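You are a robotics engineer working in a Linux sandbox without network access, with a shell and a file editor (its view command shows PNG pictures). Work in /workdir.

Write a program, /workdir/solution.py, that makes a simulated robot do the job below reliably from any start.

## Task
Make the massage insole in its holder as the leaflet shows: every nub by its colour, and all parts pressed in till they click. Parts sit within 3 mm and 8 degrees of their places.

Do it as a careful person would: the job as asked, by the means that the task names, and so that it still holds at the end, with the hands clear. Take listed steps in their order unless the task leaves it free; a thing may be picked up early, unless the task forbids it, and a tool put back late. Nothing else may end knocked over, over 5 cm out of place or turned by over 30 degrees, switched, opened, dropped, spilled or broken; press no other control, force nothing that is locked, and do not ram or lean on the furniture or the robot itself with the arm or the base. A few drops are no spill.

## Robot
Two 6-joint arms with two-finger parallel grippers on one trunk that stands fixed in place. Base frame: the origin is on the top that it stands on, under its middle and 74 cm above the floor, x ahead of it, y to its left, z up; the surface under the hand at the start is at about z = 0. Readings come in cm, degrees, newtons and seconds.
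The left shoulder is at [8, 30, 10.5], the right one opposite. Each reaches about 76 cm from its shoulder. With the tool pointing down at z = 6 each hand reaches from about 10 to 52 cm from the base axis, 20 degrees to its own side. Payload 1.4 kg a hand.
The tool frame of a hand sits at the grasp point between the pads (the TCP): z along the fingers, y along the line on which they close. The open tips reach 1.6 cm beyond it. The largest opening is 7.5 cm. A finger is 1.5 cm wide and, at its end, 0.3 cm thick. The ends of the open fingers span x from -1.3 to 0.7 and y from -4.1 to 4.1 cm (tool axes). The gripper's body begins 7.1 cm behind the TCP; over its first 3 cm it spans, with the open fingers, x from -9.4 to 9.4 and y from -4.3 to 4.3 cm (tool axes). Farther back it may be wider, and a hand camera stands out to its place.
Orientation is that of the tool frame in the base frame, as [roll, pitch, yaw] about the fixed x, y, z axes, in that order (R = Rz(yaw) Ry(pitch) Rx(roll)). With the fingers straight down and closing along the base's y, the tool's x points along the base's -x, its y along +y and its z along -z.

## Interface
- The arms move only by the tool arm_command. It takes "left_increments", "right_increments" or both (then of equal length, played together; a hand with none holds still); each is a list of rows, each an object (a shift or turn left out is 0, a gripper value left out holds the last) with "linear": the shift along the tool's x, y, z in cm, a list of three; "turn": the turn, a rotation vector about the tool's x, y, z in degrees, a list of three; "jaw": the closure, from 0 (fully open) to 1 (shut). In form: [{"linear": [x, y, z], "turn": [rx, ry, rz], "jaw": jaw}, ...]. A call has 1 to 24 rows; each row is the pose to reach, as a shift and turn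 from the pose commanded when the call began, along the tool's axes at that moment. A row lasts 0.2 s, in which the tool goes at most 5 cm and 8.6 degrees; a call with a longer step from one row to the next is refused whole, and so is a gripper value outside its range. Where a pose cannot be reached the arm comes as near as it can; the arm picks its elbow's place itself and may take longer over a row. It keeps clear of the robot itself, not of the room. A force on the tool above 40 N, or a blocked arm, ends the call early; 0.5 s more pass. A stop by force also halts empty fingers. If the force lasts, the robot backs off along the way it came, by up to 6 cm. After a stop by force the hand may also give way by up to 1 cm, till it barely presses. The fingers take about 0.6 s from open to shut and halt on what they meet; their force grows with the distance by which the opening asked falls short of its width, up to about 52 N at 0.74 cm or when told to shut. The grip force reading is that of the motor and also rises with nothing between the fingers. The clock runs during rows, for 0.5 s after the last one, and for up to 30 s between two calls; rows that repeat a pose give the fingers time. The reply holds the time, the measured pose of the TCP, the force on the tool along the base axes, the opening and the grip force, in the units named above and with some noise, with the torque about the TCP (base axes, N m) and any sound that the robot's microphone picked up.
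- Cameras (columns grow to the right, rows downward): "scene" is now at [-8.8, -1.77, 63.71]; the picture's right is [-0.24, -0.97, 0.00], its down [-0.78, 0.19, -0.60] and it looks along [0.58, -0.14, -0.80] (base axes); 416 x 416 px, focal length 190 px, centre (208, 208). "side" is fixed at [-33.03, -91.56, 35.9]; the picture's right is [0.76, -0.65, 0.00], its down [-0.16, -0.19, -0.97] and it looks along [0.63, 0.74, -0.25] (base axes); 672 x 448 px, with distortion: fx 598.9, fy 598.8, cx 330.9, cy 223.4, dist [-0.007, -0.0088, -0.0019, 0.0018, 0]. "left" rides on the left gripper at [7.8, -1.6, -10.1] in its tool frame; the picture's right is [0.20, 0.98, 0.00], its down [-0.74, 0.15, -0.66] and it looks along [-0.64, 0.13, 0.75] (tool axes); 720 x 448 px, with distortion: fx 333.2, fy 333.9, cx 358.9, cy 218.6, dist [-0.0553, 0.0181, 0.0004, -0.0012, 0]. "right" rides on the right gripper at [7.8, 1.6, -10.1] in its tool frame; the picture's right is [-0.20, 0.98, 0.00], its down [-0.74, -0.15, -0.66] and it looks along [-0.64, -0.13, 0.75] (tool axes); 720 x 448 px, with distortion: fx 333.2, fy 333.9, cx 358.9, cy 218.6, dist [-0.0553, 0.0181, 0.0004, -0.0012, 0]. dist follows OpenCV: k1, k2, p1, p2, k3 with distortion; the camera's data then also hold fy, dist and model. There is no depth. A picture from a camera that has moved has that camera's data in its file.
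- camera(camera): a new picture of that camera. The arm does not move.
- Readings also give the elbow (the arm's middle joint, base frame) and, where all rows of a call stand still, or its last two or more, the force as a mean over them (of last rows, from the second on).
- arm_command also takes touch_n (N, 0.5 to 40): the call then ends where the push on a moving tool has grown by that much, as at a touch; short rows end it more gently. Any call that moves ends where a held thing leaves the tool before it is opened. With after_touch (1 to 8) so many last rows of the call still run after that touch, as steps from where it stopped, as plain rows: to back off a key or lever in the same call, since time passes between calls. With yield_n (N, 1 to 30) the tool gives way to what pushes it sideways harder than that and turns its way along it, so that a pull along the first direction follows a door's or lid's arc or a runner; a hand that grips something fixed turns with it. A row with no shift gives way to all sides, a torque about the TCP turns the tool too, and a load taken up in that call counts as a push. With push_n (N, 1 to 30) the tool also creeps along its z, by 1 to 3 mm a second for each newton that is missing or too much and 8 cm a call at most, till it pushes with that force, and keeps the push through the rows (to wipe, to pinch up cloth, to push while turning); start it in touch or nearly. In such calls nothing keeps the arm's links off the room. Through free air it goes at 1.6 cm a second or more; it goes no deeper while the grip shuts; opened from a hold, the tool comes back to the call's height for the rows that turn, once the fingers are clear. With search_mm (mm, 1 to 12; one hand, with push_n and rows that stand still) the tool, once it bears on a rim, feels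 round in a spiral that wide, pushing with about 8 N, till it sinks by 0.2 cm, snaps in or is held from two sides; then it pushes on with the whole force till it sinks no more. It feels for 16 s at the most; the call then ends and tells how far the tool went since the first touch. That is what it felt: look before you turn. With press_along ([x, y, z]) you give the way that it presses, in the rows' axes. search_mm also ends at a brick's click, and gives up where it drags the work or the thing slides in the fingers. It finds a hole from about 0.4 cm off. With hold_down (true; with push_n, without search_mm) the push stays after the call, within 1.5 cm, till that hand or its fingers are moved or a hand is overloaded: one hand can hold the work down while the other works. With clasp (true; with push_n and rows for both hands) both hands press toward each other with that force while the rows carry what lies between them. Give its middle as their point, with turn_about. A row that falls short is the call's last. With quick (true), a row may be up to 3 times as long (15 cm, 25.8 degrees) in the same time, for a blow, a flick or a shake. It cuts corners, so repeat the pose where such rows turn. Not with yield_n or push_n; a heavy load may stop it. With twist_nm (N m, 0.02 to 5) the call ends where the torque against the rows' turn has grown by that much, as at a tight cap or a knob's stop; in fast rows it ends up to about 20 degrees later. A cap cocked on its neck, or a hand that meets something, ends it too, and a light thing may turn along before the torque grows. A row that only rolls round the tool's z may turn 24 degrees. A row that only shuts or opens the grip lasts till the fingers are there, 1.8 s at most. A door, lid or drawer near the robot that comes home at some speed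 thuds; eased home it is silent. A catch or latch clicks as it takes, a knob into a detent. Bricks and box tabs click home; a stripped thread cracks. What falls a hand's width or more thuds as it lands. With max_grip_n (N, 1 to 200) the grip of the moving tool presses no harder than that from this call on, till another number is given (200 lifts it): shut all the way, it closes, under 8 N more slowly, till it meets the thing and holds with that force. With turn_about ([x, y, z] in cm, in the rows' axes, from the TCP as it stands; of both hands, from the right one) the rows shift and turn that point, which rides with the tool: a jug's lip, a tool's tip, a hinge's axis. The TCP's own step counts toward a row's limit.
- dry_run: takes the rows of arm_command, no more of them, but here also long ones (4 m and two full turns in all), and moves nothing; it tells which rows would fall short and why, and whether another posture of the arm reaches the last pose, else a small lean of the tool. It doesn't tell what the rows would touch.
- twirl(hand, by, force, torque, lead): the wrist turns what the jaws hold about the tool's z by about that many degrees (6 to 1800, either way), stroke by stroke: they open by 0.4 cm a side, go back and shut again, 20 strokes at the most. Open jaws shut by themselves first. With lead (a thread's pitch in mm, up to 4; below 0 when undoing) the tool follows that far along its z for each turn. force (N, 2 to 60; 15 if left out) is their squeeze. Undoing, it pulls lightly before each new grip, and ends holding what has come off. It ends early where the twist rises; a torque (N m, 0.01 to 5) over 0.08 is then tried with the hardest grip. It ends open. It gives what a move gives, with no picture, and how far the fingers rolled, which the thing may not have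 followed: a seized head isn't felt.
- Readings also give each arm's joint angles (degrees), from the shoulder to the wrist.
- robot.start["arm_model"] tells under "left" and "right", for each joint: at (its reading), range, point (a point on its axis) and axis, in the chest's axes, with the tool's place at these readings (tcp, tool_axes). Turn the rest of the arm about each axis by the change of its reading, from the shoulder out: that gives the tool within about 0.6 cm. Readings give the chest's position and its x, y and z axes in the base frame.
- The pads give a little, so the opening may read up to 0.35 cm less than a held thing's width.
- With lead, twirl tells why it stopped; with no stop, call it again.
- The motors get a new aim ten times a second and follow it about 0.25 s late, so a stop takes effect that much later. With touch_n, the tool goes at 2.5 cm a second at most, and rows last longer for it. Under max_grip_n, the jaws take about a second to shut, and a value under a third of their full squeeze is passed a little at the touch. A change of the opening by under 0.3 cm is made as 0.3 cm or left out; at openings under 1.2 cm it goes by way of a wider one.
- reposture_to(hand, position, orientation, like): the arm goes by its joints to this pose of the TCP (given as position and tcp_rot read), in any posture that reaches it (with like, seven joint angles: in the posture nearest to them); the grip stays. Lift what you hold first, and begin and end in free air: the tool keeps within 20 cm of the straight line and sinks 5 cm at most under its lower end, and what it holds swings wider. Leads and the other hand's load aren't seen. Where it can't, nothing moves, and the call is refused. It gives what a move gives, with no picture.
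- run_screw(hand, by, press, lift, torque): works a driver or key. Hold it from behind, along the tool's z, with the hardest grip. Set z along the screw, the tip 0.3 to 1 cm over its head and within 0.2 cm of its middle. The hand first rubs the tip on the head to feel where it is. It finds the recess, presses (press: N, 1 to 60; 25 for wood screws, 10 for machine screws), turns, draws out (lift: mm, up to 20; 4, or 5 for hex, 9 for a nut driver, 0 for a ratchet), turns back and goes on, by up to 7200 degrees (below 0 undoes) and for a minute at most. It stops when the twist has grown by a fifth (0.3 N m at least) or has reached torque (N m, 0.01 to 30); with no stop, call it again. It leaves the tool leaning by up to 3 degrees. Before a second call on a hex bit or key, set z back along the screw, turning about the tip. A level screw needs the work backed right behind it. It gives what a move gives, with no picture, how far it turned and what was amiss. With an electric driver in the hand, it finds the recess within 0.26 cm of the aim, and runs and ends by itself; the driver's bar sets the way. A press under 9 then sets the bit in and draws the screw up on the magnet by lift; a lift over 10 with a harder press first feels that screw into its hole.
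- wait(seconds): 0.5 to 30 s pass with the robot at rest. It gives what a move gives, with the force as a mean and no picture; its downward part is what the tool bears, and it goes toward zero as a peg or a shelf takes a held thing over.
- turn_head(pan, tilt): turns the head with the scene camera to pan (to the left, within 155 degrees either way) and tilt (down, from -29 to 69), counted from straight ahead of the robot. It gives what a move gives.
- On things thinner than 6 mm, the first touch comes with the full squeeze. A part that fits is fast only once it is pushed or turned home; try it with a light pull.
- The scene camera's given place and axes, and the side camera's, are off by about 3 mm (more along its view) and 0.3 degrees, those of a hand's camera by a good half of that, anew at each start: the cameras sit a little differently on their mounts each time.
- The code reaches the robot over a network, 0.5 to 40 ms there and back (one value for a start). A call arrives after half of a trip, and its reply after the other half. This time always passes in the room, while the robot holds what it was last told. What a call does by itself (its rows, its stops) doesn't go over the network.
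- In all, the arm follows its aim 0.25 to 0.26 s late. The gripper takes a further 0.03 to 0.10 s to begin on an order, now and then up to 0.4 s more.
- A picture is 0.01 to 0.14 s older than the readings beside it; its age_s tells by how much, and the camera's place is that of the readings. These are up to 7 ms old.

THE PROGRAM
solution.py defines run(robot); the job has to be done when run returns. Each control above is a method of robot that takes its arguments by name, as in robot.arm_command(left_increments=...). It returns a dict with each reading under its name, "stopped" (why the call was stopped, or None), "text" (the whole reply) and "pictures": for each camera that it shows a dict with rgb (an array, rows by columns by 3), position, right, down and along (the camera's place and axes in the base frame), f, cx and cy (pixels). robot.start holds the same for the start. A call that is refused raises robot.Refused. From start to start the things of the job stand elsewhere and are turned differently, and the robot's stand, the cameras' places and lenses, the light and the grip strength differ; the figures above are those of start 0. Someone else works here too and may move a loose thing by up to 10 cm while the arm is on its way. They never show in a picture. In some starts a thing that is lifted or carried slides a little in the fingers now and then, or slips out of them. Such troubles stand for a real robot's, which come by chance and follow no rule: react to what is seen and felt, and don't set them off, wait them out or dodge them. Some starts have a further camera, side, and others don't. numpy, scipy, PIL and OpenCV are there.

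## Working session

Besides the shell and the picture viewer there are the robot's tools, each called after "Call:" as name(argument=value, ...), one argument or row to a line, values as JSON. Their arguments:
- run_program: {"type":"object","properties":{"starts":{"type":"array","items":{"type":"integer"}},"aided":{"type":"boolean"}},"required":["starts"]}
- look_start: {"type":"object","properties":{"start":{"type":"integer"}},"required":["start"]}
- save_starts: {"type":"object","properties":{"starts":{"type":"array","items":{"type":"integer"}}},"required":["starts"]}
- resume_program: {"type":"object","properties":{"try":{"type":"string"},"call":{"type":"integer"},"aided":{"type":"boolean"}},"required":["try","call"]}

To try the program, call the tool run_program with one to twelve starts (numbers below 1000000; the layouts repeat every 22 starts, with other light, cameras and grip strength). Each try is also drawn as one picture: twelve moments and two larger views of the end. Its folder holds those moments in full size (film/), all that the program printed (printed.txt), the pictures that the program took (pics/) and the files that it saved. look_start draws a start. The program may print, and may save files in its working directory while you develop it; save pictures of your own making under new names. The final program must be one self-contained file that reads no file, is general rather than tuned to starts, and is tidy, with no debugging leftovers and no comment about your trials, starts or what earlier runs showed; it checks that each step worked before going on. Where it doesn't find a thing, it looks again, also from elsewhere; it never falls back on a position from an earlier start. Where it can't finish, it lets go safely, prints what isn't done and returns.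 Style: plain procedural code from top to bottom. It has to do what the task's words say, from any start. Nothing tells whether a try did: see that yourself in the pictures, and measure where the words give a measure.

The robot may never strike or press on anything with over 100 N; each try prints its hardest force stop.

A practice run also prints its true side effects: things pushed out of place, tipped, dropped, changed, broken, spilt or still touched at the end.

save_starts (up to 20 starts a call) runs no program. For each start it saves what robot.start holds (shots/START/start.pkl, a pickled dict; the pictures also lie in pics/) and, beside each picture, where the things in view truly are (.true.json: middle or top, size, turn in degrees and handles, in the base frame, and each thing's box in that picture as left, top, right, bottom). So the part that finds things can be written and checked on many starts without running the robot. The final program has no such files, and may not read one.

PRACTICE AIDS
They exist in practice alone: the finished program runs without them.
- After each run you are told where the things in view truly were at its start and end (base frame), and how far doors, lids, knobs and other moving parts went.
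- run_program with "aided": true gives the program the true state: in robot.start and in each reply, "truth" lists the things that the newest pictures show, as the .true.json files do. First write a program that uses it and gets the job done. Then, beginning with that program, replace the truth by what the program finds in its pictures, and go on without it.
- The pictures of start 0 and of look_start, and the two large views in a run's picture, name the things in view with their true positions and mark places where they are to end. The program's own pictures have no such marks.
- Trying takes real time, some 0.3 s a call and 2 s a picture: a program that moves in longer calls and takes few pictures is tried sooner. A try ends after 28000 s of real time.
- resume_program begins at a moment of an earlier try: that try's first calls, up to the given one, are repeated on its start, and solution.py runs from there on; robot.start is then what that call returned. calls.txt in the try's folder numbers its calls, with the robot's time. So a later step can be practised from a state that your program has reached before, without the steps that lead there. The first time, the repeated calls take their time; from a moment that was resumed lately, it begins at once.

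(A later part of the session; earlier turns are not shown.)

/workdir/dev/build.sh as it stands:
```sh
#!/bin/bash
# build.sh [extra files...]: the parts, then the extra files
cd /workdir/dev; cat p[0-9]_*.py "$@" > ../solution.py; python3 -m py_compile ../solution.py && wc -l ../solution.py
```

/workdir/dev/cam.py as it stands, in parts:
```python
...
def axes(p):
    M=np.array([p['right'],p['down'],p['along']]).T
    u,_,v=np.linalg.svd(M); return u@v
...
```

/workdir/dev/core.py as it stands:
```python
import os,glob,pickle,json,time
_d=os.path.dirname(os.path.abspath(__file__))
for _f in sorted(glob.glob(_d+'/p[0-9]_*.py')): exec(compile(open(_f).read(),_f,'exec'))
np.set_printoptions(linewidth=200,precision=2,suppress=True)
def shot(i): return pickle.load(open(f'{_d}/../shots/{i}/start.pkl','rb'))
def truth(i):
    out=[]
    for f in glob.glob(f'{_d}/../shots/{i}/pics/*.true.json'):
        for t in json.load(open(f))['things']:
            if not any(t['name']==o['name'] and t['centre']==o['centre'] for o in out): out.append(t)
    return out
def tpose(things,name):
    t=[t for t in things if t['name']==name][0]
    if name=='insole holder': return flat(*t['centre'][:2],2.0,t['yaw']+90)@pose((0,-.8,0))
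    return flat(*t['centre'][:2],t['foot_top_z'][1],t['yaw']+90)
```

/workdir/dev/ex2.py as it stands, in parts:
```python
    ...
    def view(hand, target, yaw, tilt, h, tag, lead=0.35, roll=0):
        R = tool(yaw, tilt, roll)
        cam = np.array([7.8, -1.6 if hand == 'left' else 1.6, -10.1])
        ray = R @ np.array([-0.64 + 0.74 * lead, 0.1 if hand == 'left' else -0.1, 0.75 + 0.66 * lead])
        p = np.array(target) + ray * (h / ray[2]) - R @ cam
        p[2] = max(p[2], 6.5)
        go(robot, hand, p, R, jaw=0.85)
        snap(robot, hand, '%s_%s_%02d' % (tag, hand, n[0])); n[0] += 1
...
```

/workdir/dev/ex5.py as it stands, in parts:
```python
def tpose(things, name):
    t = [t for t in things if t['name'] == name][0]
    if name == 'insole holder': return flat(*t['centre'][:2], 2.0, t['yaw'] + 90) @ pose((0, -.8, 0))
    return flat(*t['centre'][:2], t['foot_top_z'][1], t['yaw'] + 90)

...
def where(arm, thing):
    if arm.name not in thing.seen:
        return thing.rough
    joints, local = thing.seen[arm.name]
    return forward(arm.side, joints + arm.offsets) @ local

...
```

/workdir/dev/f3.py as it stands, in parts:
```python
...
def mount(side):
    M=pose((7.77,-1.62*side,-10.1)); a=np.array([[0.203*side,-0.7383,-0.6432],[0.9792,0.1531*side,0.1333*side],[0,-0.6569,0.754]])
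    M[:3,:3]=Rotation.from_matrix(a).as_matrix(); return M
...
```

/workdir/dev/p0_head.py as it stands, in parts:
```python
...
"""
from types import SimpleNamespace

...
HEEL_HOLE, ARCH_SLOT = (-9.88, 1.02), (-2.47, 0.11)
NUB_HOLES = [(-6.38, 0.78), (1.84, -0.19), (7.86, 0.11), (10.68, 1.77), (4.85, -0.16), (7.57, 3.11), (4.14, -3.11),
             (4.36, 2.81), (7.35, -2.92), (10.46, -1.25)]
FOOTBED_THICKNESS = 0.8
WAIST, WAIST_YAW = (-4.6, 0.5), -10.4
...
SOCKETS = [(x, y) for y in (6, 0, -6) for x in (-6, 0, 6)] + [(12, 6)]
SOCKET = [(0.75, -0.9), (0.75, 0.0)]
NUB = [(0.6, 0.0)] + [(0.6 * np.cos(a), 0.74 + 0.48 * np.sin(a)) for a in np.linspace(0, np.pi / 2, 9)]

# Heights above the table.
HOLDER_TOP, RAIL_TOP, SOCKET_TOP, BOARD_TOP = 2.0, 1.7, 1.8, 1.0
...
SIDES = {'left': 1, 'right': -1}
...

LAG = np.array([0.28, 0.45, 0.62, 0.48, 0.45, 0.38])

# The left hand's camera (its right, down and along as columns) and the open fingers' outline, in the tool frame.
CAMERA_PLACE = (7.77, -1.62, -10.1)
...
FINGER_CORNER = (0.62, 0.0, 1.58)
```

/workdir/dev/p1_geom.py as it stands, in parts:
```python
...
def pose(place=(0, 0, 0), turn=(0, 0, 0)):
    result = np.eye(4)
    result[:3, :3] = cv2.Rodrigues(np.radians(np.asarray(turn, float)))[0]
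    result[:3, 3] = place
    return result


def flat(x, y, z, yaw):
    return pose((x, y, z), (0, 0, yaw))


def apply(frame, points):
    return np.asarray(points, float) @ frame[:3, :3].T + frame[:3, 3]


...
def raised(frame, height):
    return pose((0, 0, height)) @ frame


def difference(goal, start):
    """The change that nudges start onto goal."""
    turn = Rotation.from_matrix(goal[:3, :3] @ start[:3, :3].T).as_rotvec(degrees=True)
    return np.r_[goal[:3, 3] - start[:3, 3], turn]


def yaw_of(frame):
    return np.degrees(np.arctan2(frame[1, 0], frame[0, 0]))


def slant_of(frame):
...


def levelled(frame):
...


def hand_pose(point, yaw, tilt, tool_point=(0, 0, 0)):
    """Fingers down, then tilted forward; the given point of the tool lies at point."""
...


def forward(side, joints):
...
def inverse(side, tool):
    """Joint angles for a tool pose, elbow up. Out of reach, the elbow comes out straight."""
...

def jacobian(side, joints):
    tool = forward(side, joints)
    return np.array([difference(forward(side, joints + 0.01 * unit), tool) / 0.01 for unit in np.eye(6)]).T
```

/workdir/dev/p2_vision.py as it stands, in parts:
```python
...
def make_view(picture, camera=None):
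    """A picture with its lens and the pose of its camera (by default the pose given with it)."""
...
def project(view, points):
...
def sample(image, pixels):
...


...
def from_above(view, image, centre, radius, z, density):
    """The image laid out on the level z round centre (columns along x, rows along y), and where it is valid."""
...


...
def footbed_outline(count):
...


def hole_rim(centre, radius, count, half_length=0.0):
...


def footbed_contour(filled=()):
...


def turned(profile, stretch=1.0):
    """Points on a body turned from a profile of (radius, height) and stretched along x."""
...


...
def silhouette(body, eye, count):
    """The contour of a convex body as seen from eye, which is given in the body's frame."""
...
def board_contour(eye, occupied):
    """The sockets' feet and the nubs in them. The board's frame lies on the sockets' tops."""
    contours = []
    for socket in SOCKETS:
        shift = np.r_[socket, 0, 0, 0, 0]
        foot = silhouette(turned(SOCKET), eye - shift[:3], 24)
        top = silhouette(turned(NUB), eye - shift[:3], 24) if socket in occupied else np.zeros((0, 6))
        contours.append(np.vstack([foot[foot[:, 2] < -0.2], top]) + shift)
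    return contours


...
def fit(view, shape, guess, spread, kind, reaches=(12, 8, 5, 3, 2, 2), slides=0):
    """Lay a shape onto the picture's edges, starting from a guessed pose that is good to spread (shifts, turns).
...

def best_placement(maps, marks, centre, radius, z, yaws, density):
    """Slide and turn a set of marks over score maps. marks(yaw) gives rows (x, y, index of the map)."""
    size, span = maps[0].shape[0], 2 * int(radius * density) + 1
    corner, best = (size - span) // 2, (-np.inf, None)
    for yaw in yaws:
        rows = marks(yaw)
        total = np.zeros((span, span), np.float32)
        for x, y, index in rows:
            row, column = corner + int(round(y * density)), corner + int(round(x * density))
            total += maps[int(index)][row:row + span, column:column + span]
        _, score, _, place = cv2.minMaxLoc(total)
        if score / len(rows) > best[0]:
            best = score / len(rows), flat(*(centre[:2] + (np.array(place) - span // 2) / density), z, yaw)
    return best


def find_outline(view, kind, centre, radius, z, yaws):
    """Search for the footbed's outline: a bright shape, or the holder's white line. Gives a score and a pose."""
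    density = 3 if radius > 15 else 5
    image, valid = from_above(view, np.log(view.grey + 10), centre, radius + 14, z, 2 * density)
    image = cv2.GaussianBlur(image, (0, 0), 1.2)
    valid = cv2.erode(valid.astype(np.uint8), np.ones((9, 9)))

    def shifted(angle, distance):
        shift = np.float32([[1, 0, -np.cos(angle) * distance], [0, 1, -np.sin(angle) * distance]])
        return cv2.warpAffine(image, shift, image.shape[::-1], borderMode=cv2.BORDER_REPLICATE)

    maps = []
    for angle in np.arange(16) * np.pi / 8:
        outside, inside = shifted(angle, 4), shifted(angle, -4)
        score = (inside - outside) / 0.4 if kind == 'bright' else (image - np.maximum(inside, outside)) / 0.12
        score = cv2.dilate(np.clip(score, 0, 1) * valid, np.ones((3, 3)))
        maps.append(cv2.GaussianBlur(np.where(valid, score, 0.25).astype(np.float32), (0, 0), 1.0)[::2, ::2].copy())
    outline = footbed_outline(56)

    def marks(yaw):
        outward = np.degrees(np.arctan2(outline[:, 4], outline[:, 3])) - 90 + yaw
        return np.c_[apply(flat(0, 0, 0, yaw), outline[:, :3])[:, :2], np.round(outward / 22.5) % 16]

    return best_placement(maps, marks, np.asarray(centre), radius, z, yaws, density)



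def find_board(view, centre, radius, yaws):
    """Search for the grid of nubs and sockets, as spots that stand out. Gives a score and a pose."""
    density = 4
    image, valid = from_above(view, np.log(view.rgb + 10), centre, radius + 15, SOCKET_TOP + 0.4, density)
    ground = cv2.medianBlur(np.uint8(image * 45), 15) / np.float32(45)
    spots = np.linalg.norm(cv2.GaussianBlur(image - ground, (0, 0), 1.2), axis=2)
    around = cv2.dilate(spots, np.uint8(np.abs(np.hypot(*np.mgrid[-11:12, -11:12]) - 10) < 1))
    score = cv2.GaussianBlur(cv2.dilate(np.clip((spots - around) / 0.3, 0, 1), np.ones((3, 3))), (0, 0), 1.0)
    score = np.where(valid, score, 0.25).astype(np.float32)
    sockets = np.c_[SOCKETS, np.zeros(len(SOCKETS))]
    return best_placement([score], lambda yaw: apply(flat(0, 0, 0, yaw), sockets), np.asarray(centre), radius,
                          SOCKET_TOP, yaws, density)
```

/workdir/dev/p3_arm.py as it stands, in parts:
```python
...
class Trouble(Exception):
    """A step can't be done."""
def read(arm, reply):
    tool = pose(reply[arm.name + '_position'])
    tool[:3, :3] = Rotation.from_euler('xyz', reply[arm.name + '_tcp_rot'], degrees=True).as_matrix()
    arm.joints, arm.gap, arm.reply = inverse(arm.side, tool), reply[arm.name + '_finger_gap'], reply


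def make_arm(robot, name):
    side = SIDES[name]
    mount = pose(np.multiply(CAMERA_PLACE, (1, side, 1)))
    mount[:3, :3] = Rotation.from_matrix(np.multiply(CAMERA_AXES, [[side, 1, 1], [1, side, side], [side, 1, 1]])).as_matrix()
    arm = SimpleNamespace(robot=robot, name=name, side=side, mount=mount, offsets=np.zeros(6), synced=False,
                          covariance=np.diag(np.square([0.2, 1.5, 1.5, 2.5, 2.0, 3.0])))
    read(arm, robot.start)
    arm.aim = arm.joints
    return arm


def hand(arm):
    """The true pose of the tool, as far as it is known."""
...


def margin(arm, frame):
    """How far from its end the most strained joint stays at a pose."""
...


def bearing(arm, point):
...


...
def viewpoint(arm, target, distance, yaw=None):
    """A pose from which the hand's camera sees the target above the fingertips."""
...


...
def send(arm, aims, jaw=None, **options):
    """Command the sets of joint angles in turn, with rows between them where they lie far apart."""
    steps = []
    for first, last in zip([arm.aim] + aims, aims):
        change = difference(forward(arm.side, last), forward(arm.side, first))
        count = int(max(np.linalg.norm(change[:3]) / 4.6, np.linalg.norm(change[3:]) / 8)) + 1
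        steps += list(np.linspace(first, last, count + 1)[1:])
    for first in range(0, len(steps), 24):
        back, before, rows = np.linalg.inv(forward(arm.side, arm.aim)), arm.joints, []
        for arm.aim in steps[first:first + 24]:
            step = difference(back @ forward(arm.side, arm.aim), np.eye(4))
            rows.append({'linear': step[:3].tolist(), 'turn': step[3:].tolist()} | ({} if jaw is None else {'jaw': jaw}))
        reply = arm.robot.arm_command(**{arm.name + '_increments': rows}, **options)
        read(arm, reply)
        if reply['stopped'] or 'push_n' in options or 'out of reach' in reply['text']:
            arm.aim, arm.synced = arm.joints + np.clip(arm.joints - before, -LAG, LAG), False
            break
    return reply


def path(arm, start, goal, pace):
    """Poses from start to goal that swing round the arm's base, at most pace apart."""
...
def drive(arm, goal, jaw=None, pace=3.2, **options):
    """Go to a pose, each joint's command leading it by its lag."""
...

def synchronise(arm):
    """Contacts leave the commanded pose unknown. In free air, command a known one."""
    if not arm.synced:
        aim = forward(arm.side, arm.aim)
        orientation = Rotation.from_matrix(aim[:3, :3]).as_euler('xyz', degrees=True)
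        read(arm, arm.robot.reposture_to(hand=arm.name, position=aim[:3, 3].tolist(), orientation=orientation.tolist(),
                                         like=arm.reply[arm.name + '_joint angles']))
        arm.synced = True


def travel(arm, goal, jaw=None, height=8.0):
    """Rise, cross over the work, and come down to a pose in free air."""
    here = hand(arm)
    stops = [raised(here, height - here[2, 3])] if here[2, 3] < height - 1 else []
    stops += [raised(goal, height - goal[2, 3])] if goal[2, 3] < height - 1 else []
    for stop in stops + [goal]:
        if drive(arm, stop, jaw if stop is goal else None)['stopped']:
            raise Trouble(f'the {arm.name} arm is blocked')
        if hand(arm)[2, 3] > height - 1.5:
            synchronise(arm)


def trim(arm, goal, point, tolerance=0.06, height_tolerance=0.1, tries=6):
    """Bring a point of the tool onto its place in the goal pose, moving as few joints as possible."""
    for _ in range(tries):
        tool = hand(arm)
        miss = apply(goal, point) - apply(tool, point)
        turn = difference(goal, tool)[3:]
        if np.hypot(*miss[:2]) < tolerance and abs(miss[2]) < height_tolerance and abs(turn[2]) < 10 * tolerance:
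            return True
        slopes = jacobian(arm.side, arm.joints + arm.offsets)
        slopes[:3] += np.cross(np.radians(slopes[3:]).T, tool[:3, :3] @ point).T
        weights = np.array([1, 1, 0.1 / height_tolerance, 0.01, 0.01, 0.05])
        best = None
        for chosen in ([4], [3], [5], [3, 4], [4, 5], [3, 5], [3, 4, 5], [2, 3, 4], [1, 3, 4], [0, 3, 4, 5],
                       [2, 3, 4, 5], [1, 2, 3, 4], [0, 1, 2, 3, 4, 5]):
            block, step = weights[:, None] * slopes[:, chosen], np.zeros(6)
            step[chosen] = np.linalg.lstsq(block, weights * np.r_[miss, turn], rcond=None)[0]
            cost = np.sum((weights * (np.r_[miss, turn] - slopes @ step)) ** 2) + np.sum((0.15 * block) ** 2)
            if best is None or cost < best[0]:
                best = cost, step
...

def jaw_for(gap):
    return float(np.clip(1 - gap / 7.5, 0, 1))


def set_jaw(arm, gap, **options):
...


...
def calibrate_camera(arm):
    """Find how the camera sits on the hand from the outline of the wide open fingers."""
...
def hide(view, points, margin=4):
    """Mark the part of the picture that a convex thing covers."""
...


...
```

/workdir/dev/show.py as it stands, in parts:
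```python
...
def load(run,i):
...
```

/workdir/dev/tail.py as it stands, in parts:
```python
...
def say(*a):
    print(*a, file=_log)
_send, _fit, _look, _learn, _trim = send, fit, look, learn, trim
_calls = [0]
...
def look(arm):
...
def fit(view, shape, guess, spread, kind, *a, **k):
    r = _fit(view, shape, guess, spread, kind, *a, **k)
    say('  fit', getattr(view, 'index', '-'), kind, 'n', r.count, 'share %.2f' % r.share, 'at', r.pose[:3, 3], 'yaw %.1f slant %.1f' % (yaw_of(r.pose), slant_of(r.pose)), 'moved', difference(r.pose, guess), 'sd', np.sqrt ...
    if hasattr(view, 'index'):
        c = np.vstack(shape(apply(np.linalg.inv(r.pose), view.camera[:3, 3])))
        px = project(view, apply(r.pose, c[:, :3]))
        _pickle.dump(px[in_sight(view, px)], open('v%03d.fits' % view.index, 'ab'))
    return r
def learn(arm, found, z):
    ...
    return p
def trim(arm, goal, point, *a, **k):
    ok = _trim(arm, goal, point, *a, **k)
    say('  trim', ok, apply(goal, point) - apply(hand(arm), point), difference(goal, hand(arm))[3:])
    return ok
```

```bash
cd /workdir/dev; mkdir -p old; cp p*_*.py old/; python3 - <<'E'
import re
s=open('p0_head.py').read()
s=s.replace('''NUB = [(0.6, 0.0)] + [(0.6 * np.cos(a), 0.74 + 0.48 * np.sin(a)) for a in np.linspace(0, np.pi / 2, 9)]
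''','''NUB = [(0.6, 0.0), (0.6, 0.74), (0.58, 0.86), (0.52, 0.98), (0.42, 1.08), (0.3, 1.16), (0.16, 1.2), (0.0, 1.22)]
HEEL = [(2.0, 0.0), (2.0, 0.48), (1.97, 0.62), (1.9, 0.75), (1.77, 0.86), (1.6, 0.92), (1.4, 0.95)]
ARCH = [(1.3, 0.0), (1.3, 0.6), (1.26, 0.73), (1.15, 0.85), (0.95, 0.95), (0.7, 1.03), (0.0, 1.15)]
ARCH_STRETCH, STEM = 1.83, 0.7

# Colours as log(red / blue), log(green / blue).
COLOURS = {'black': (0.0, 0.0), 'blue': (-1.0, -0.45), 'yellow': (1.3, 1.1), 'orange': (1.3, 0.75),
           'green': (-0.25, 0.6)}
''')
s=s.replace('''LAG = np.array([0.28, 0.45, 0.62, 0.48, 0.45, 0.38])
''','''LAG = np.array([0.28, 0.45, 0.62, 0.48, 0.45, 0.38])
STIFFNESS = np.array([1.4, 1.4, 1.4, 0.175, 0.175, 0.175])
''')
open('p0_head.py','w').write(s)

s=open('p1_geom.py').read()
s=s[:s.index('def jacobian')]+'''def jacobian(side, joints, point=(0, 0, 0)):
    """How a point of the tool shifts and turns for each degree of each joint."""
    frames = [forward(side, joints + 0.01 * unit) @ pose(point) for unit in np.vstack([np.zeros(6), np.eye(6)])]
    return np.array([difference(frame, frames[0]) / 0.01 for frame in frames[1:]]).T
'''
open('p1_geom.py','w').write(s)

s=open('p2_vision.py').read()
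s=re.sub(r'def dome\(.*?\n\n\n','',s,flags=re.S)
s=s.replace('''        top = silhouette(turned(NUB), eye - shift[:3], 24) if socket in occupied else np.zeros((0, 6))''','''        top = silhouette(turned(NUB), eye - shift[:3], 24) if socket in occupied else hole_rim((0, 0), 0.33, 10)''')
s=s.replace('''    return best_placement(maps, marks, np.asarray(centre), radius, z, yaws, density)



''','''    return best_placement(maps, marks, np.asarray(centre), radius, z, yaws, density)


''')
s+='''

def chroma(image):
    """Colours free of brightness, from a picture of logarithms."""
    return image[..., :2] - image[..., 2:]


def colour_of(view, frame):
    """The colour of the nub that stands at a pose."""
    spots = project(view, apply(frame, turned([(0.15, 0.7), (0.3, 0.7)])))
    seen = np.median(chroma(sample(view.soft, spots[None]))[0], axis=0)
    return min(('black', 'blue', 'yellow'), key=lambda colour: np.linalg.norm(seen - COLOURS[colour]))


def find_pad(view, colour, half_size, centre, radius, z, yaws):
    """Search for a patch of a pad's colour and size. Gives a score and a pose."""
    density, area, best = 4, np.pi * half_size[0] * half_size[1], (0.0, flat(*centre[:2], z, 0))
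    image, valid = from_above(view, view.soft, centre, radius + 4, z + 0.5, density)
    like = valid & (np.linalg.norm(chroma(image) - COLOURS[colour], axis=2) < 0.35)
    for outline in cv2.findContours(np.uint8(like), cv2.RETR_EXTERNAL, cv2.CHAIN_APPROX_NONE)[0]:
        moments = cv2.moments(outline)
        score = min(moments['m00'] / density ** 2 / area, 1.3 * area * density ** 2 / max(moments['m00'], 1))
        if score > best[0]:
            place = (np.array([moments['m10'], moments['m01']]) / moments['m00'] - len(image) // 2) / density
            yaw = np.degrees(np.arctan2(2 * moments['mu11'], moments['mu20'] - moments['mu02'])) / 2
            best = score, flat(*(centre[:2] + place), z, yaw if half_size[0] > half_size[1] else np.mean(yaws))
    return best
'''
open('p2_vision.py','w').write(s)

s=open('p3_arm.py').read()
s=s.replace('''    arm.joints, arm.gap, arm.reply = inverse(arm.side, tool), reply[arm.name + '_finger_gap'], reply
''','''    arm.joints, arm.gap, arm.reply = inverse(arm.side, tool), reply[arm.name + '_finger_gap'], reply
    arm.clicked |= any(line.startswith('heard') and ('snap' in line or 'click' in line)
                       for line in reply['text'].splitlines())
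''')
s=s.replace('''synced=False,
                          covariance=np.diag(np.square([0.2, 1.5, 1.5, 2.5, 2.0, 3.0])))
    read(arm, robot.start)
    arm.aim = arm.joints
''','''synced=False,
                          clicked=False, covariance=np.diag(np.square([0.2, 1.5, 1.5, 2.5, 2.0, 3.0])))
    read(arm, robot.start)
    arm.aim, arm.home = arm.joints, raised(hand(arm), 2)
''')
s=s.replace('''        back, before, rows = np.linalg.inv(forward(arm.side, arm.aim)), arm.joints, []''','''        back, rows = np.linalg.inv(forward(arm.side, arm.aim)), []''')
s=s.replace('''        if reply['stopped'] or 'push_n' in options or 'out of reach' in reply['text']:
            arm.aim, arm.synced = arm.joints + np.clip(arm.joints - before, -LAG, LAG), False''','''        if reply['stopped'] or 'out of reach' in reply['text']:
            arm.aim, arm.synced = arm.joints, False''')
a=s.index('def synchronise'); b=s.index('def jaw_for')
s=s[:a]+'''def synchronise(arm):
    """A stop leaves the commanded pose unknown. In free air, command a known one."""
    if not arm.synced:
        aim = forward(arm.side, arm.aim)
        orientation = Rotation.from_matrix(aim[:3, :3]).as_euler('xyz', degrees=True)
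        with suppress(arm.robot.Refused):
            read(arm, arm.robot.reposture_to(hand=arm.name, position=aim[:3, 3].tolist(),
                                             orientation=orientation.tolist(),
                                             like=arm.reply[arm.name + '_joint angles']))
            arm.synced = True


def travel(arm, goal, jaw=None, height=8.0):
    """Rise, cross over the work, and come down to a pose in free air. Tells whether nothing stopped the arm."""
    here = hand(arm)
    far = np.linalg.norm(difference(goal, here)[:2]) > 1.5
    stops = [raised(frame, height - frame[2, 3]) for frame in (here, goal) if far and frame[2, 3] < height - 1]
    for stop in stops + [goal]:
        if drive(arm, stop, jaw if stop is goal else None)['stopped']:
            return False
        if hand(arm)[2, 3] > height - 1.5:
            synchronise(arm)
    return True


def lower(arm, goal, point, tolerance):
    """Come down to a pose, anew till a point of the tool lies within tolerance of its place, along the tool's axes."""
    bias = np.zeros(3)
    for _ in range(4):
        drive(arm, pose(bias) @ goal, pace=0.8)
        miss = apply(goal, point) - apply(hand(arm), point)
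        if np.all(np.abs(apply(np.linalg.inv(levelled(goal)), goal[:3, 3] + miss)) < tolerance):
            return True
        bias += 0.6 * miss
        drive(arm, raised(goal, 1.5))
    return False


def steer(arm, step):
    """Turn joints by small steps. Those of the wrist stick and slip, so they always come in from the same side."""
    slack = np.clip(arm.aim - arm.joints, 0.5 * LAG, 1.6 * LAG)
    aim = np.where(step == 0, arm.aim, arm.joints + step + slack)
    run_up = np.where(step == 0, 0, [0, 0, 0, 1, 1, 1])
    return send(arm, [arm.aim + (aim - arm.aim) * share - run_up * back
                      for share, back in ((0.3, 2.0), (0.6, 2.0), (0.85, 0.8), (1.0, 0.0))])


def press(arm, point, force):
    """Push a point of the tool straight down, and ease off again."""
    torques = -force * np.degrees(jacobian(arm.side, arm.joints + arm.offsets, point)[2]) / 100
    send(arm, [arm.aim + share * torques / STIFFNESS for share in np.r_[np.linspace(0.15, 1, 7), 1, 1]])
    send(arm, list(np.linspace(arm.aim, arm.joints, 4)[1:]))


'''+s[b:]
open('p3_arm.py','w').write(s)
s=open('p0_head.py').read()
s=s.replace('from types import','from contextlib import suppress\nfrom copy import copy\nfrom types import')
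open('p0_head.py','w').write(s)
E
python3 - <<'E'
import sys; sys.path.insert(0,'/workdir/dev')
from show import *
run='/workdir/runs/011_start0'
T=truth(0); bed0=tpose(T,'moulded footbed')
for i in (1,2,3,5):
    v=load(run,i)
    sc,g=find_outline(v,'bright',bed0[:2,3],4,2.5,yaw_of(bed0)+np.arange(-8,9,2))
    f=fit(v,lambda e:footbed_contour(),g,[1,1,1,3,3,3],'bright',(22,14,10,6,4,2,2))
    v.camera=bed0@np.linalg.inv(f.pose)@v.camera
    for col,hs,body in (('green',(2,2),turned(HEEL)),('orange',(2.38,1.3),turned(ARCH,ARCH_STRETCH))):
        sc,g=find_pad(v,col,hs,bed0[:2,3],22,1.8,[0])
        f=fit(v,lambda e:[silhouette(body,e,60)],g,[.5,.5,.5,3,3,10 if col=='orange' else .1],'any',(14,10,6,4,2,2))
        print(i,col,'%.2f'%sc,g[:3,3],'%.0f'%yaw_of(g),f.count,'%.2f'%f.share,f.pose[:3,3],'%.1f %.1f'%(yaw_of(f.pose),slant_of(f.pose)),np.sqrt(np.diag(f.covariance)), chroma(sample(v.soft,project(v,apply(f.pose,[[0,0,1.]]))[None])))
for i in range(26):
    v=make_view(shot(i)['pictures']['scene']); T=truth(i); o=[]
    for col,hs,n in (('green',(2,2),'heel cushion'),('orange',(2.38,1.3),'arch support')):
        sc,g=find_pad(v,col,hs,np.array([28,10]),36,1.8,[0]); t=[t for t in T if t['name']==n]
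        o+=['%.2f'%sc, '%.1f'%np.hypot(*(g[:2,3]-t[0]['centre'][:2])) if t else '-']
    print(i,*o,end=' | ')
E
```

```text
1 green 0.83 [24.32 20.75  1.8 ] 0 56 0.93 [24.23 20.7   1.83] 0.0 1.5 [0.01 0.01 0.04 1.83 2.18 0.1 ] [[[-0.17  0.54]]]
1 orange 0.84 [36.06 20.08  1.8 ] -3 60 1.00 [36.18 20.05  1.93] -3.0 0.6 [0.09 0.01 0.1  1.92 0.76 0.46] [[[1.14 0.66]]]
2 green 0.94 [24.16 20.65  1.8 ] 0 60 1.00 [24.19 20.67  1.83] 0.0 0.6 [0.02 0.01 0.04 0.85 0.72 0.1 ] [[[-0.2   0.56]]]
2 orange 0.87 [35.85 20.    1.8 ] -3 59 0.98 [36.09 20.05  1.9 ] -2.8 0.7 [0.11 0.01 0.07 1.82 0.47 0.69] [[[1.16 0.65]]]
3 green 0.94 [24.15 20.68  1.8 ] 0 59 0.98 [24.16 20.69  1.86] 0.0 1.0 [0.02 0.01 0.03 0.62 0.56 0.1 ] [[[-0.19  0.56]]]
3 orange 0.44 [34.74 20.14  1.8 ] -1 29 0.91 [36.05 20.08  1.9 ] -0.9 0.9 [0.23 0.02 0.18 2.73 1.51 2.19] [[[1.09 0.6 ]]]
5 green 0.69 [27.85 21.46  1.8 ] 0 19 0.40 [27.76 20.67  2.38] -0.0 1.3 [0.14 0.02 0.17 1.93 1.97 0.1 ] [[[-0.2   0.53]]]
5 orange 0.90 [36.01 20.01  1.8 ] -2 59 0.98 [36.17 20.04  1.87] -3.0 0.7 [0.12 0.01 0.1  2.05 0.59 0.64] [[[1.27 0.74]]]
0 0.75 0.6 0.72 0.5 | 1 0.00 29.4 0.66 0.5 | 2 0.54 0.0 0.68 0.3 | 3 0.14 1.2 0.23 0.3 | 4 0.00 30.6 0.56 0.4 | 5 0.00 30.8 1.03 0.3 | 6 0.73 0.3 0.46 0.1 | 7 0.63 0.3 0.50 0.3 | 8 0.00 0.9 0.86 0.4 | 9 0.62 1.5 0.42 1.5 | 10 0.67 0.6 0.08 0.8 | 11 0.00 29.6 0.37 0.7 | 12 0.27 0.7 0.33 0.5 | 13 0.06 0.5 0.59 1.1 | 14 0.69 0.5 0.05 0.3 | 15 0.65 0.6 0.46 0.5 | 16 0.22 0.8 0.68 0.5 | 17 0.64 0.8 0.67 0.5 | 18 0.15 1.0 0.39 0.2 | 19 0.83 0.4 0.05 0.7 | 20 0.71 0.9 0.66 0.9 | 21 0.72 0.1 0.16 0.4 | 22 0.80 0.4 0.09 0.5 | 23 0.00 29.4 0.43 1.1 | 24 0.69 0.3 0.27 0.4 | 25 0.00 - 0.19 1.5 | 
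```

```bash
cd /workdir/dev; python3 - <<'E'
s=open('p0_head.py').read()
s=s.replace("'orange': (1.3, 0.75)","'orange': (1.25, 0.7)").replace("(-0.25, 0.6)","(-0.2, 0.56)")
s=s.replace("HEEL = [(2.0, 0.0), (2.0, 0.48), (1.97, 0.62), (1.9, 0.75), (1.77, 0.86), (1.6, 0.92), (1.4, 0.95)]","HEEL = [(2.01, 0.0), (2.01, 0.48), (1.98, 0.62), (1.9, 0.75), (1.77, 0.86), (1.6, 0.92), (1.4, 0.95)]")
s=s.replace("(1.3, 0.0), (1.3, 0.6), (1.26, 0.73)","(1.31, 0.0), (1.31, 0.6), (1.27, 0.73)")
open('p0_head.py','w').write(s)
E
cat > p4_things.py <<'E'


# ---------------------------------------------------------------- keeping track of things
# Each arm remembers where it saw a thing, and from which joint angles, so that its own errors cancel.

def make_thing(name, z, shape, kind, search, least, slides=0):
    return SimpleNamespace(name=name, z=z, shape=shape, kind=kind, search=search, least=least, slides=slides,
                           rough=None, seen={})


def make_pad(name, colour, body):
    half_size = body[:, :2].max(0)
    thing = make_thing(name, SOCKET_TOP, lambda eye: [silhouette(body, eye, 60)], 'any',
                       lambda view, *area: find_pad(view, colour, half_size, *area), 30)
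    return thing


def where(arm, thing):
    if arm.name not in thing.seen:
        return thing.rough
    joints, local = thing.seen[arm.name]
    return forward(arm.side, joints + arm.offsets) @ local


def sight(work, arm, thing, view):
    """Find a thing in a picture: where it was, else round about. Tells whether it was found."""
    last = where(arm, thing)
    for radius, turn in ((0, 0), (4, 8), (18, 40))[arm.name not in thing.seen:]:
        guess, spread, reaches = last, [0.5, 0.5, 0.5, 1, 1, 1], (16, 8, 5, 3, 2, 2)
        if radius:
            guess = thing.search(view, last[:2, 3], radius, thing.z, yaw_of(last) + np.arange(-turn, turn + 1, 2))[1]
            spread, reaches = [1, 1, 1, 3, 3, 3], (22, 14, 10, 6, 4, 2, 2)
        masked = copy(view)
        masked.clear = view.clear.copy()
        for part in work.parts if thing is work.bed else []:
            if part.state == 'in':
                hide(masked, apply(guess @ part.seat, part.body), 6)
        found = fit(masked, thing.shape, guess, spread, thing.kind, reaches, thing.slides)
        if found.share > 0.75 and found.count > thing.least and slant_of(found.pose) < 10:
            if np.linalg.norm(difference(found.pose, last)[:2]) > 3:
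                thing.seen = {}
            thing.seen[arm.name] = arm.joints, np.linalg.inv(hand(arm)) @ found.pose
            thing.rough = flat(*learn(arm, found, thing.z)[:2, 3], thing.z, yaw_of(where(arm, thing)))
            return True
    return False


def survey(work, things):
    """Search the whole table for things with the head's camera."""
    view = make_view(work.robot.camera(camera='scene')['pictures']['scene'])
    for thing in things:
        score, place = thing.search(view, np.array([28.0, 0.0]), 48, thing.z, np.arange(-42, 43, 3))
        say('survey', thing.name, '%.2f' % score, place[:3, 3], '%.0f' % yaw_of(place))  #DBG
        thing.rough, thing.seen = place if score > 0.04 else thing.rough, {}


def bring(work, arm, goal, jaw=None, height=8.0):
    """Park the other arm and travel to a pose."""
    for other in work.arms:
        if other is not arm and np.linalg.norm(difference(other.home, hand(other))[:3]) > 3:
            travel(other, other.home, height=11)
    if not (travel(arm, goal, jaw, height) or travel(arm, goal, jaw, height + 3)):
        raise Trouble(f'the {arm.name} arm is blocked')


def locate(work, arm, thing):
    """Look for a thing from above, from more than one side, and with the head's camera if that fails."""
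    for attempt, (distance, turn) in enumerate(((27, 0), (36, 30), (30, 0), (36, -30))):
        if attempt == 2:
            travel(arm, arm.home, height=11)
            survey(work, [thing])
        target = thing.rough[:3, 3]
        bring(work, arm, viewpoint(arm, target, distance, bearing(arm, target) + turn), height=11)
        if sight(work, arm, thing, look(arm)):
            return
    raise Trouble(f'the {thing.name} is not to be found')
E
cat > p5_steps.py <<'E'


# ---------------------------------------------------------------- gripping

def grip_pose(seat, yaw, tilt):
    """The tool's pose with the fingertips round a seat and just clear of it."""
    return hand_pose(apply(flat(*seat, yaw), (0.01 * tilt - 0.52, 0, 0.18)), yaw, tilt, FINGER_CORNER)


def comfort(arm, tool):
    """How well a pose suits an arm: off the ends of its joints, elbow bent, camera clear of its base."""
    joints = inverse(arm.side, tool) - arm.offsets
    camera = np.hypot(*(apply(tool, arm.mount[:3, 3])[:2] - (6, 30 * arm.side)))
    return (min(margin(arm, tool), 5) + 0.15 * min(inverse(arm.side, raised(tool, 2))[2], 45) + min(camera - 13, 0)
            - 0.01 * abs(joints[5]))


def room(work, tool, width):
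    """The least distance from the fingers to the parts in the footbed, for a tool pose in the footbed's frame."""
    fingers = apply(tool, [(x, side * (width / 2 + 0.45), 0.7) for x in np.linspace(-1.3, 0.7, 6) for side in (1, -1)])
    return min([1.0] + [(np.linalg.norm((fingers - part.seat[:3, 3])[:, :2] / part.half_size, axis=1).min() - 1)
                        * part.half_size[1] for part in work.parts if part.state == 'in'])


def plan(work, part, source, target):
    """Choose the arm and the grips, in the part's frame, for taking a part at one pose and seating it at another."""
    best = None
    for arm in work.arms:
        for tilt in range(0, 37, 3):
            grips = [grip_pose(part.grip_at, turn, tilt) for turn in part.turns]
            taking = np.array([comfort(arm, source @ grip) for grip in grips])
            seating = np.array([comfort(arm, target @ grip) + 15 * min(room(work, part.seat @ grip, width) - 0.5, 0)
                                for grip, width in zip(grips, part.widths)])
            if part.keyed:
                taking = seating = np.minimum(taking, seating)
            score = min(taking.max(), seating.max()) + 0.1 * (taking.max() + seating.max()) - 0.08 * tilt
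            if best is None or score > best.score:
                best = SimpleNamespace(score=score, arm=arm, taking=grips[taking.argmax()],
                                       seating=grips[seating.argmax()], width=part.widths[taking.argmax()], tilt=tilt)
    say('plan', part.name, best.arm.name, 'score %.1f' % best.score, 'tilt', best.tilt, 'turns %.0f %.0f' % (yaw_of(best.taking @ pose(turn=(0, 180, 0))), yaw_of(best.seating @ pose(turn=(0, 180, 0)))))  #DBG
    if min(margin(best.arm, source @ best.taking), margin(best.arm, target @ best.seating)) < -3:
        raise Trouble(f'no arm reaches both the {part.name} and its place')
    return best


def holds(arm, width):
    return 0.6 * width < arm.gap < width + 0.25


def take(work, part):
    """Pick a part up. Gives the plan for it, with its pose in the tool's frame as held."""
    source, base = part.source, work.holder if part.source is work.bed else work.bed
    for _ in range(8):
        spot = part.spot(work, part)
        grip = plan(work, part, source.rough @ spot, base.rough @ part.seat)
        arm = grip.arm
        unseen = [thing for thing in (base, source) if arm.name not in thing.seen]
        if unseen:
            for thing in unseen:
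                locate(work, arm, thing)
            continue
        bring(work, arm, raised(where(arm, source) @ spot @ grip.taking, 2.3), jaw_for(grip.width + part.slack))
        if not sight(work, arm, source, look(arm)):
            source.seen = {}
            continue
        goal = where(arm, source) @ spot @ grip.taking
        miss = difference(raised(goal, 2.3), hand(arm))
        if np.linalg.norm(miss[:3]) > 0.9 or np.linalg.norm(miss[3:]) > 6:
            continue
        if not lower(arm, goal, FINGER_CORNER, (0.25, 0.4, 0.16)):
            continue
        view = look(arm)
        if not sight(work, arm, source, view):
            drive(arm, raised(goal, 2.3))
            continue
        grip.held = np.linalg.inv(hand(arm)) @ where(arm, source) @ spot
        say('held', grip.held[:3, 3], 'wanted', np.linalg.inv(grip.taking)[:3, 3])  #DBG
        send(arm, [arm.aim] * 4, 1.0, max_grip_n=part.squeeze)
        if holds(arm, grip.width):
            drive(arm, raised(hand(arm), 3.5), pace=1.2)
        if holds(arm, grip.width):
            part.state = 'held'
            grip.held[:3, 3] -= (0, apply(grip.held, part.grip_at)[1], 0)
            grip.held = grip.held @ np.linalg.inv(levelled(grip.seating @ np.linalg.inv(grip.taking)))
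            return grip
        set_jaw(arm, grip.width + part.slack)
        drive(arm, raised(hand(arm), 2.3))
    raise Trouble(f'the {part.name} could not be picked up')


def look_in_hand(work, grip, part):
    """Take a picture, measure the held part in it and mask it out."""
    arm = grip.arm
    view = look(arm)
    local = copy(view)
    local.camera = arm.mount
    if part.source is work.bed:
        squash = np.array([1, min(arm.gap / grip.width, 1), 1])
        found = fit(local, lambda eye: [rows * np.tile(squash, 2) for rows in footbed_contour()], grip.held,
                    [0.4, 0.2, 0.4, 2, 4, 2], 'bright', (20, 12, 8, 5, 3, 2, 2))
        body = footbed_outline(60)[:, :3] * (squash + 0.03)
    else:
        spread = [0.15, 0.03, 0.15, 0.3, 0.3, 0.3] if part.source is work.board else [0.3, 0.1, 0.3, 1, 3, 1]
        found = fit(local, lambda eye: [silhouette(part.body, eye, 60)], grip.held, spread, 'any', (8, 5, 3, 2, 2))
        body = part.body
    if found.share > 0.6:
        grip.held = found.pose
    if part.source is work.bed:
        cv2.fillPoly(view.clear, [project(local, apply(grip.held, body)).astype(np.int32)], 0)
    else:
        hide(local, apply(grip.held, body), 7)
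    return view


# ---------------------------------------------------------------- the steps

def lay_footbed(work, part):
    holder, bed = work.holder, work.bed
    grip = take(work, part)
    arm = grip.arm

    def goal():
        return where(arm, holder) @ part.seat @ np.linalg.inv(grip.held)

    aside = 8 * np.sign(hand(arm)[1, 3] - goal()[1, 3])
    bring(work, arm, pose((0, aside, 3.5)) @ goal(), height=7.5)
    sight(work, arm, holder, look_in_hand(work, grip, part))
    bring(work, arm, raised(goal(), 1.8), height=7.5)
    for _ in range(4):
        sight(work, arm, holder, look_in_hand(work, grip, part))
        miss = difference(goal() @ grip.held, hand(arm) @ grip.held)
        say('bed miss', miss)  #DBG
        if np.hypot(*miss[:2]) < 0.15 and abs(miss[5]) < 0.6:
            break
        step = np.zeros(6)
        slopes = jacobian(arm.side, arm.joints + arm.offsets, grip.held[:3, 3])
        step[3:] = np.linalg.solve(slopes[np.ix_([0, 1, 5], [3, 4, 5])], miss[[0, 1, 5]])
        steer(arm, step)
    drive(arm, raised(goal(), -0.2), pace=0.5)
    set_jaw(arm, 7.5)
    drive(arm, raised(hand(arm), 4), pace=1.5)
    bed.z, bed.rough, bed.seen = HOLDER_TOP + FOOTBED_THICKNESS, holder.rough @ part.seat, {}
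    part.state = 'laid'


def insert(work, grip, part):
    """Set a held part's stem into its hole and press it home. Tells whether it clicked."""
    arm, bed = grip.arm, work.bed
    arm.clicked = False

    def goal():
        seat = where(arm, bed) @ part.seat
        if part.keyed:
            return seat @ np.linalg.inv(grip.held)
        return pose(seat[:3, 3] - apply(seat @ grip.seating, grip.held[:3, 3])) @ seat @ grip.seating

    def above(height):
        joints = inverse(arm.side, goal())
        return forward(arm.side, joints + np.eye(6)[1] * height / jacobian(arm.side, joints)[2, 1])

    for attempt in range(4):
        bring(work, arm, above(2.3))
        for count in range(7):
            if not sight(work, arm, bed, look_in_hand(work, grip, part)):
                locate(work, arm, bed)
                break
            tip = apply(grip.held, (0, 0, -STEM))
            miss = np.r_[apply(where(arm, bed) @ part.seat, (0, 0, -0.15)) - apply(hand(arm), tip),
                         difference(goal(), hand(arm))[5] * part.keyed]
            slopes = jacobian(arm.side, arm.joints + arm.offsets, tip)[[0, 1, 2, 5]]
            step = np.zeros(6)
            step[[1, 3, 4, 5]] = np.linalg.solve(slopes[:, [1, 3, 4, 5]], miss)
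            off = np.linalg.norm(slopes[:2, 3:] @ step[3:])
            say('miss', miss, 'off %.2f' % off, 'step', step, 'held', grip.held[:3, 3])  #DBG
            if off > 1.2:
                break
            if count and off < 0.06 + 0.02 * count and abs(miss[3]) < 2:
                depth = step[1] - (STEM + 0.15) / slopes[2, 1]
                send(arm, list(np.linspace(arm.aim, arm.aim + np.eye(6)[1] * depth, 7)[1:]))
                sight(work, arm, bed, look_in_hand(work, grip, part))
                sunk = apply(np.linalg.inv(where(arm, bed) @ part.seat) @ hand(arm), grip.held[:3, 3])
                say('sunk', sunk)  #DBG
                for force in (18, 26, 32):
                    if not arm.clicked and sunk[2] < 0.45:
                        press(arm, grip.held[:3, 3], force)
                        say('pressed', force, arm.clicked, apply(np.linalg.inv(where(arm, bed) @ part.seat) @ hand(arm), grip.held[:3, 3]))  #DBG
                if arm.clicked:
                    return True
                break
            step[1] = step[1] + 0.65 / slopes[2, 1] if abs(miss[2] + 0.65) > 0.25 else 0
            steer(arm, step)
    return False


def install(work, part):
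    say('INSTALL', part.name)  #DBG
    grip = take(work, part)
    arm = grip.arm
    if part.source is work.board:
        del work.nubs[part.socket]
    if not insert(work, grip, part):
        raise Trouble(f'the {part.name} did not click')
    set_jaw(arm, arm.gap + 0.7)
    drive(arm, raised(hand(arm), 3), pace=1.0)
    part.state = 'in'


def nub_spot(work, part):
    """The socket of the next nub of a part's colour, in the board's frame."""
    part.socket = next((socket for socket, colour in work.nubs.items() if colour == part.colour), None)
    if part.socket is None:
        raise Trouble(f'there is no {part.name} left')
    return pose((*part.socket, 0))


def make_part(name, source, seat, body, turns, widths, **more):
    part = SimpleNamespace(name=name, source=source, seat=pose(seat), body=body, half_size=body[:, :2].max(0),
                           turns=turns, widths=np.broadcast_to(widths, len(turns)), state='waiting', keyed=True,
                           grip_at=(0, 0, 0), slack=2.0, squeeze=35, spot=lambda work, part: np.eye(4))
    vars(part).update(more)
    return part


def make_work(robot):
    work = SimpleNamespace(robot=robot, arms=[make_arm(robot, name) for name in SIDES], nubs=dict.fromkeys(SOCKETS))
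    work.holder = make_thing('holder', HOLDER_TOP, lambda eye: [footbed_outline(168) * (0.99, 0.985, 1, 1, 1, 1)],
                             'line', lambda view, *area: find_outline(view, 'line', *area), 30)
    work.bed = make_thing('footbed', RAIL_TOP + FOOTBED_THICKNESS, lambda eye: footbed_contour(), 'bright',
                          lambda view, *area: find_outline(view, 'bright', *area), 50)
    work.board = make_thing('nub board', SOCKET_TOP, lambda eye: board_contour(eye, work.nubs), 'any', find_board, 40, 2)
    heel, arch = turned(HEEL), turned(ARCH, ARCH_STRETCH)
    work.pads = [make_pad('heel cushion', 'green', heel), make_pad('arch support', 'orange', arch)]
    around = np.arange(-135, 136, 15)
    nubs = [make_part(colour + ' nub', work.board, (*hole, 0), turned(NUB), around, 1.2, keyed=False, colour=colour,
                      slack=1.4, spot=nub_spot)
            for hole, colour in zip(NUB_HOLES, 4 * ['black'] + 3 * ['blue'] + 3 * ['yellow'])]
    work.parts = [make_part('footbed', work.bed, (0, 0, FOOTBED_THICKNESS), footbed_outline(60), [WAIST_YAW], 6.3,
                            grip_at=(*WAIST, -FOOTBED_THICKNESS), squeeze=20),
                  nubs[0],
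                  make_part('heel cushion', work.pads[0], (*HEEL_HOLE, 0), heel, around, 4.0),
                  make_part('arch support', work.pads[1], (*ARCH_SLOT, 0), arch, [-90, 0, 90], [4.8, 2.6, 4.8])] + nubs[1:]
    return work


def run(robot):
    work = make_work(robot)
    for arm in work.arms:
        synchronise(arm)
        calibrate_camera(arm)
    survey(work, [work.holder, work.bed, work.board])
    for pad in work.pads:
        pad.rough = work.bed.rough
    survey(work, work.pads)
    lay_footbed(work, work.parts[0])
    arm = min(work.arms, key=lambda arm: abs(work.board.rough[1, 3] - 30 * arm.side))
    locate(work, arm, work.board)
    view = look(arm)
    work.nubs = {socket: colour_of(view, where(arm, work.board) @ pose((*socket, 0))) for socket in SOCKETS}
    say(work.nubs)  #DBG
    for part in work.parts[1:]:
        install(work, part)
    for arm in work.arms:
        travel(arm, arm.home, height=11)
E
python3 - <<'E'
s=open('/workdir/dev/p2_vision.py').read()
s=s.replace("def find_board(view, centre, radius, yaws):","def find_board(view, centre, radius, z, yaws):")
s=s.replace("radius + 15, SOCKET_TOP + 0.4, density)","radius + 15, z + 0.4, density)")
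s=s.replace("""np.asarray(centre), radius,
                          SOCKET_TOP, yaws, density)""","""centre, radius, z, yaws, density)""")
s=s.replace("marks, np.asarray(centre), radius","marks, centre, radius")
open('/workdir/dev/p2_vision.py','w').write(s)
s=open('/workdir/dev/tail.py').read()
s=s.replace(", _trim = send, fit, look, learn, trim"," = send, fit, look, learn")
s=s[:s.index('def trim(')]
s=s.replace("px = project(view, apply(r.pose, c[:, :3]))","px = project(view, apply(r.pose, c[:, :3]))")
s+='''_run = run
def run(robot):
    try:
        _run(robot)
    except Exception:
        import traceback; say(traceback.format_exc()); raise
'''
open('/workdir/dev/tail.py','w').write(s)
E
./build.sh tail.py
```

```text
1008 ../solution.py
```

```bash
cd /workdir/dev; python3 - <<'E'
s=open('p5_steps.py').read()
s=s.replace("            grip.held = grip.held @ np.linalg.inv(levelled(grip.seating @ np.linalg.inv(grip.taking)))\n","            grip.grasped = grip.held\n")
s=s.replace("[0.3, 0.1, 0.3, 1, 3, 1]","[0.2, 0.1, 0.2, 2, 3, 3]").replace("[silhouette(part.body, eye, 60)], grip.held, spread","[silhouette(part.body, eye, 60)], grip.grasped, spread")
s=s.replace("[0.15, 0.03, 0.15, 0.3, 0.3, 0.3]","[0.05, 0.03, 0.05, 0.3, 0.3, 0.3]")
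open('p5_steps.py','w').write(s)
E
./build.sh tail.py
```

```text
1008 ../solution.py
```

Call:
run_program(
  starts=[3,0],
)

```text
start 3: the program crashed; ended at 143 s after 124 calls; force stops 0; side effects: massage bed is still touched; massage heel is still touched; picture: runs/013_start3/film.png
truly, at the start (base frame, cm): insole holder middle [30.6, 5.7, 1.5], turned -91.0 degrees; moulded footbed middle [31.9, 25.9, 2.1], turned -92.0 degrees; heel cushion middle [25.3, 38.9, 1.9], turned -92.0 degrees; arch support middle [37.3, 38.5, 2.1], turned -92.0 degrees; black massage nub middle [27.7, -13.5, 2.1], turned -91.0 degrees; yellow massage nub middle [39.7, -13.7, 2.1], turned -91.0 degrees; blue massage nub middle [21.7, -13.4, 2.1], turned -91.0 degrees; black massage nub middle [33.5, -19.6, 2.1], turned -91.0 degrees; yellow massage nub middle [27.5, -19.5, 2.1], turned -91.0 degrees; yellow massage nub middle [21.5, -19.4, 2.1], turned -91.0 degrees; blue massage nub middle [33.4, -25.6, 2.1], turned -91.0 degrees; blue massage nub middle [27.4, -25.5, 2.1], turned -91.0 degrees; black massage nub middle [21.4, -25.4, 2.1], turned -91.0 degrees; black massage nub middle [33.7, -13.6, 2.1], turned -91.0 degrees; footbed board middle [32.1, 31.7, 0.9], turned -92.0 degrees; nub board middle [30.5, -21.1, 0.9], turned -91.0 degrees
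truly, at the end (base frame, cm): insole holder middle [30.6, 5.7, 1.5], turned -91.0 degrees; moulded footbed middle [30.6, 4.8, 2.4], turned -91.0 degrees; heel cushion middle [20.8, 6.0, 3.1], turned -91.0 degrees; arch support middle [37.2, 38.5, 2.1], turned -92.0 degrees; black massage nub middle [24.3, 5.7, 3.0], turned -76.0 degrees; yellow massage nub middle [39.7, -13.8, 2.1], turned -91.0 degrees; blue massage nub middle [21.7, -13.4, 2.1], turned -91.0 degrees; black massage nub middle [33.5, -19.6, 2.1], turned -91.0 degrees; yellow massage nub middle [27.5, -19.5, 2.1], turned -91.0 degrees; yellow massage nub middle [21.5, -19.4, 2.1], turned -91.0 degrees; blue massage nub middle [33.4, -25.6, 2.1], turned -91.0 degrees; blue massage nub middle [27.4, -25.5, 2.1], turned -91.0 degrees; black massage nub middle [21.4, -25.4, 2.1], turned -91.0 degrees; black massage nub middle [33.7, -13.6, 2.1], turned -91.0 degrees; nub board middle [30.5, -21.1, 0.9], turned -91.0 degrees; footbed board middle [32.0, 31.7, 0.9], turned -92.0 degrees
Traceback (most recent call last):
  File "solution.py", line 1006, in run
    _run(robot)
    ~~~~^^^^^^^
  File "solution.py", line 964, in run
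    install(work, part)
    ~~~~~~~^^^^^^^^^^^^
  File "solution.py", line 905, in install
    raise Trouble(f'the {part.name} did not click')
<run_path>.Trouble: the heel cushion did not click

start 0: the program crashed; ended at 161 s after 129 calls; force stops 0; side effects: massage heel is still touched; picture: runs/013_start0/film.png
truly, at the start (base frame, cm): insole holder middle [31.5, -19.1, 1.5], turned -87.0 degrees; moulded footbed middle [30.6, 7.5, 2.1], turned -93.0 degrees; heel cushion middle [24.3, 20.7, 1.9], turned -93.0 degrees; arch support middle [36.3, 20.0, 2.1], turned -93.0 degrees; black massage nub middle [26.2, -33.5, 2.1], turned -89.0 degrees; yellow massage nub middle [38.2, -33.4, 2.1], turned -89.0 degrees; blue massage nub middle [20.2, -33.6, 2.1], turned -89.0 degrees; black massage nub middle [32.3, -39.4, 2.1], turned -89.0 degrees; yellow massage nub middle [26.3, -39.5, 2.1], turned -89.0 degrees; yellow massage nub middle [20.3, -39.6, 2.1], turned -89.0 degrees; blue massage nub middle [32.3, -45.4, 2.1], turned -89.0 degrees; blue massage nub middle [26.3, -45.5, 2.1], turned -89.0 degrees; black massage nub middle [20.3, -45.6, 2.1], turned -89.0 degrees; black massage nub middle [32.2, -33.4, 2.1], turned -89.0 degrees; footbed board middle [30.9, 13.3, 0.9], turned -93.0 degrees; work t-shirt middle [30.2, 48.2, 4.8], its own corners (two of the hem, then the upper outer ends) [[31.1, 38.8, 0.8], [28.3, 49.2, 0.6], [43.1, 40.1, 1.6], [24.3, 41.3, 0.5]], the middle of its top edge [33.5, 59.2, 0.8], 12% lying open
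truly, at the end (base frame, cm): insole holder middle [31.5, -19.1, 1.5], turned -87.0 degrees; moulded footbed middle [31.5, -20.0, 2.4], turned -87.0 degrees; heel cushion middle [21.5, -19.5, 3.6], turned -92.0 degrees; arch support middle [36.3, 20.0, 2.1], turned -93.0 degrees; black massage nub middle [25.1, -19.5, 3.1], turned -27.0 degrees; yellow massage nub middle [38.2, -33.4, 2.1], turned -89.0 degrees; blue massage nub middle [20.2, -33.6, 2.1], turned -89.0 degrees; black massage nub middle [32.3, -39.4, 2.1], turned -89.0 degrees; yellow massage nub middle [26.3, -39.5, 2.1], turned -89.0 degrees; yellow massage nub middle [20.3, -39.6, 2.1], turned -89.0 degrees; blue massage nub middle [32.3, -45.4, 2.1], turned -89.0 degrees; blue massage nub middle [26.3, -45.5, 2.1], turned -89.0 degrees; black massage nub middle [20.3, -45.6, 2.1], turned -89.0 degrees; black massage nub middle [32.2, -33.4, 2.1], turned -89.0 degrees; nub board middle [29.3, -41.0, 0.9], turned -89.0 degrees; footbed board middle [30.9, 13.3, 0.9], turned -93.0 degrees
Traceback (most recent call last):
  File "solution.py", line 1006, in run
    _run(robot)
    ~~~~^^^^^^^
  File "solution.py", line 964, in run
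    install(work, part)
    ~~~~~~~^^^^^^^^^^^^
  File "solution.py", line 905, in install
    raise Trouble(f'the {part.name} did not click')
<run_path>.Trouble: the heel cushion did not click
```

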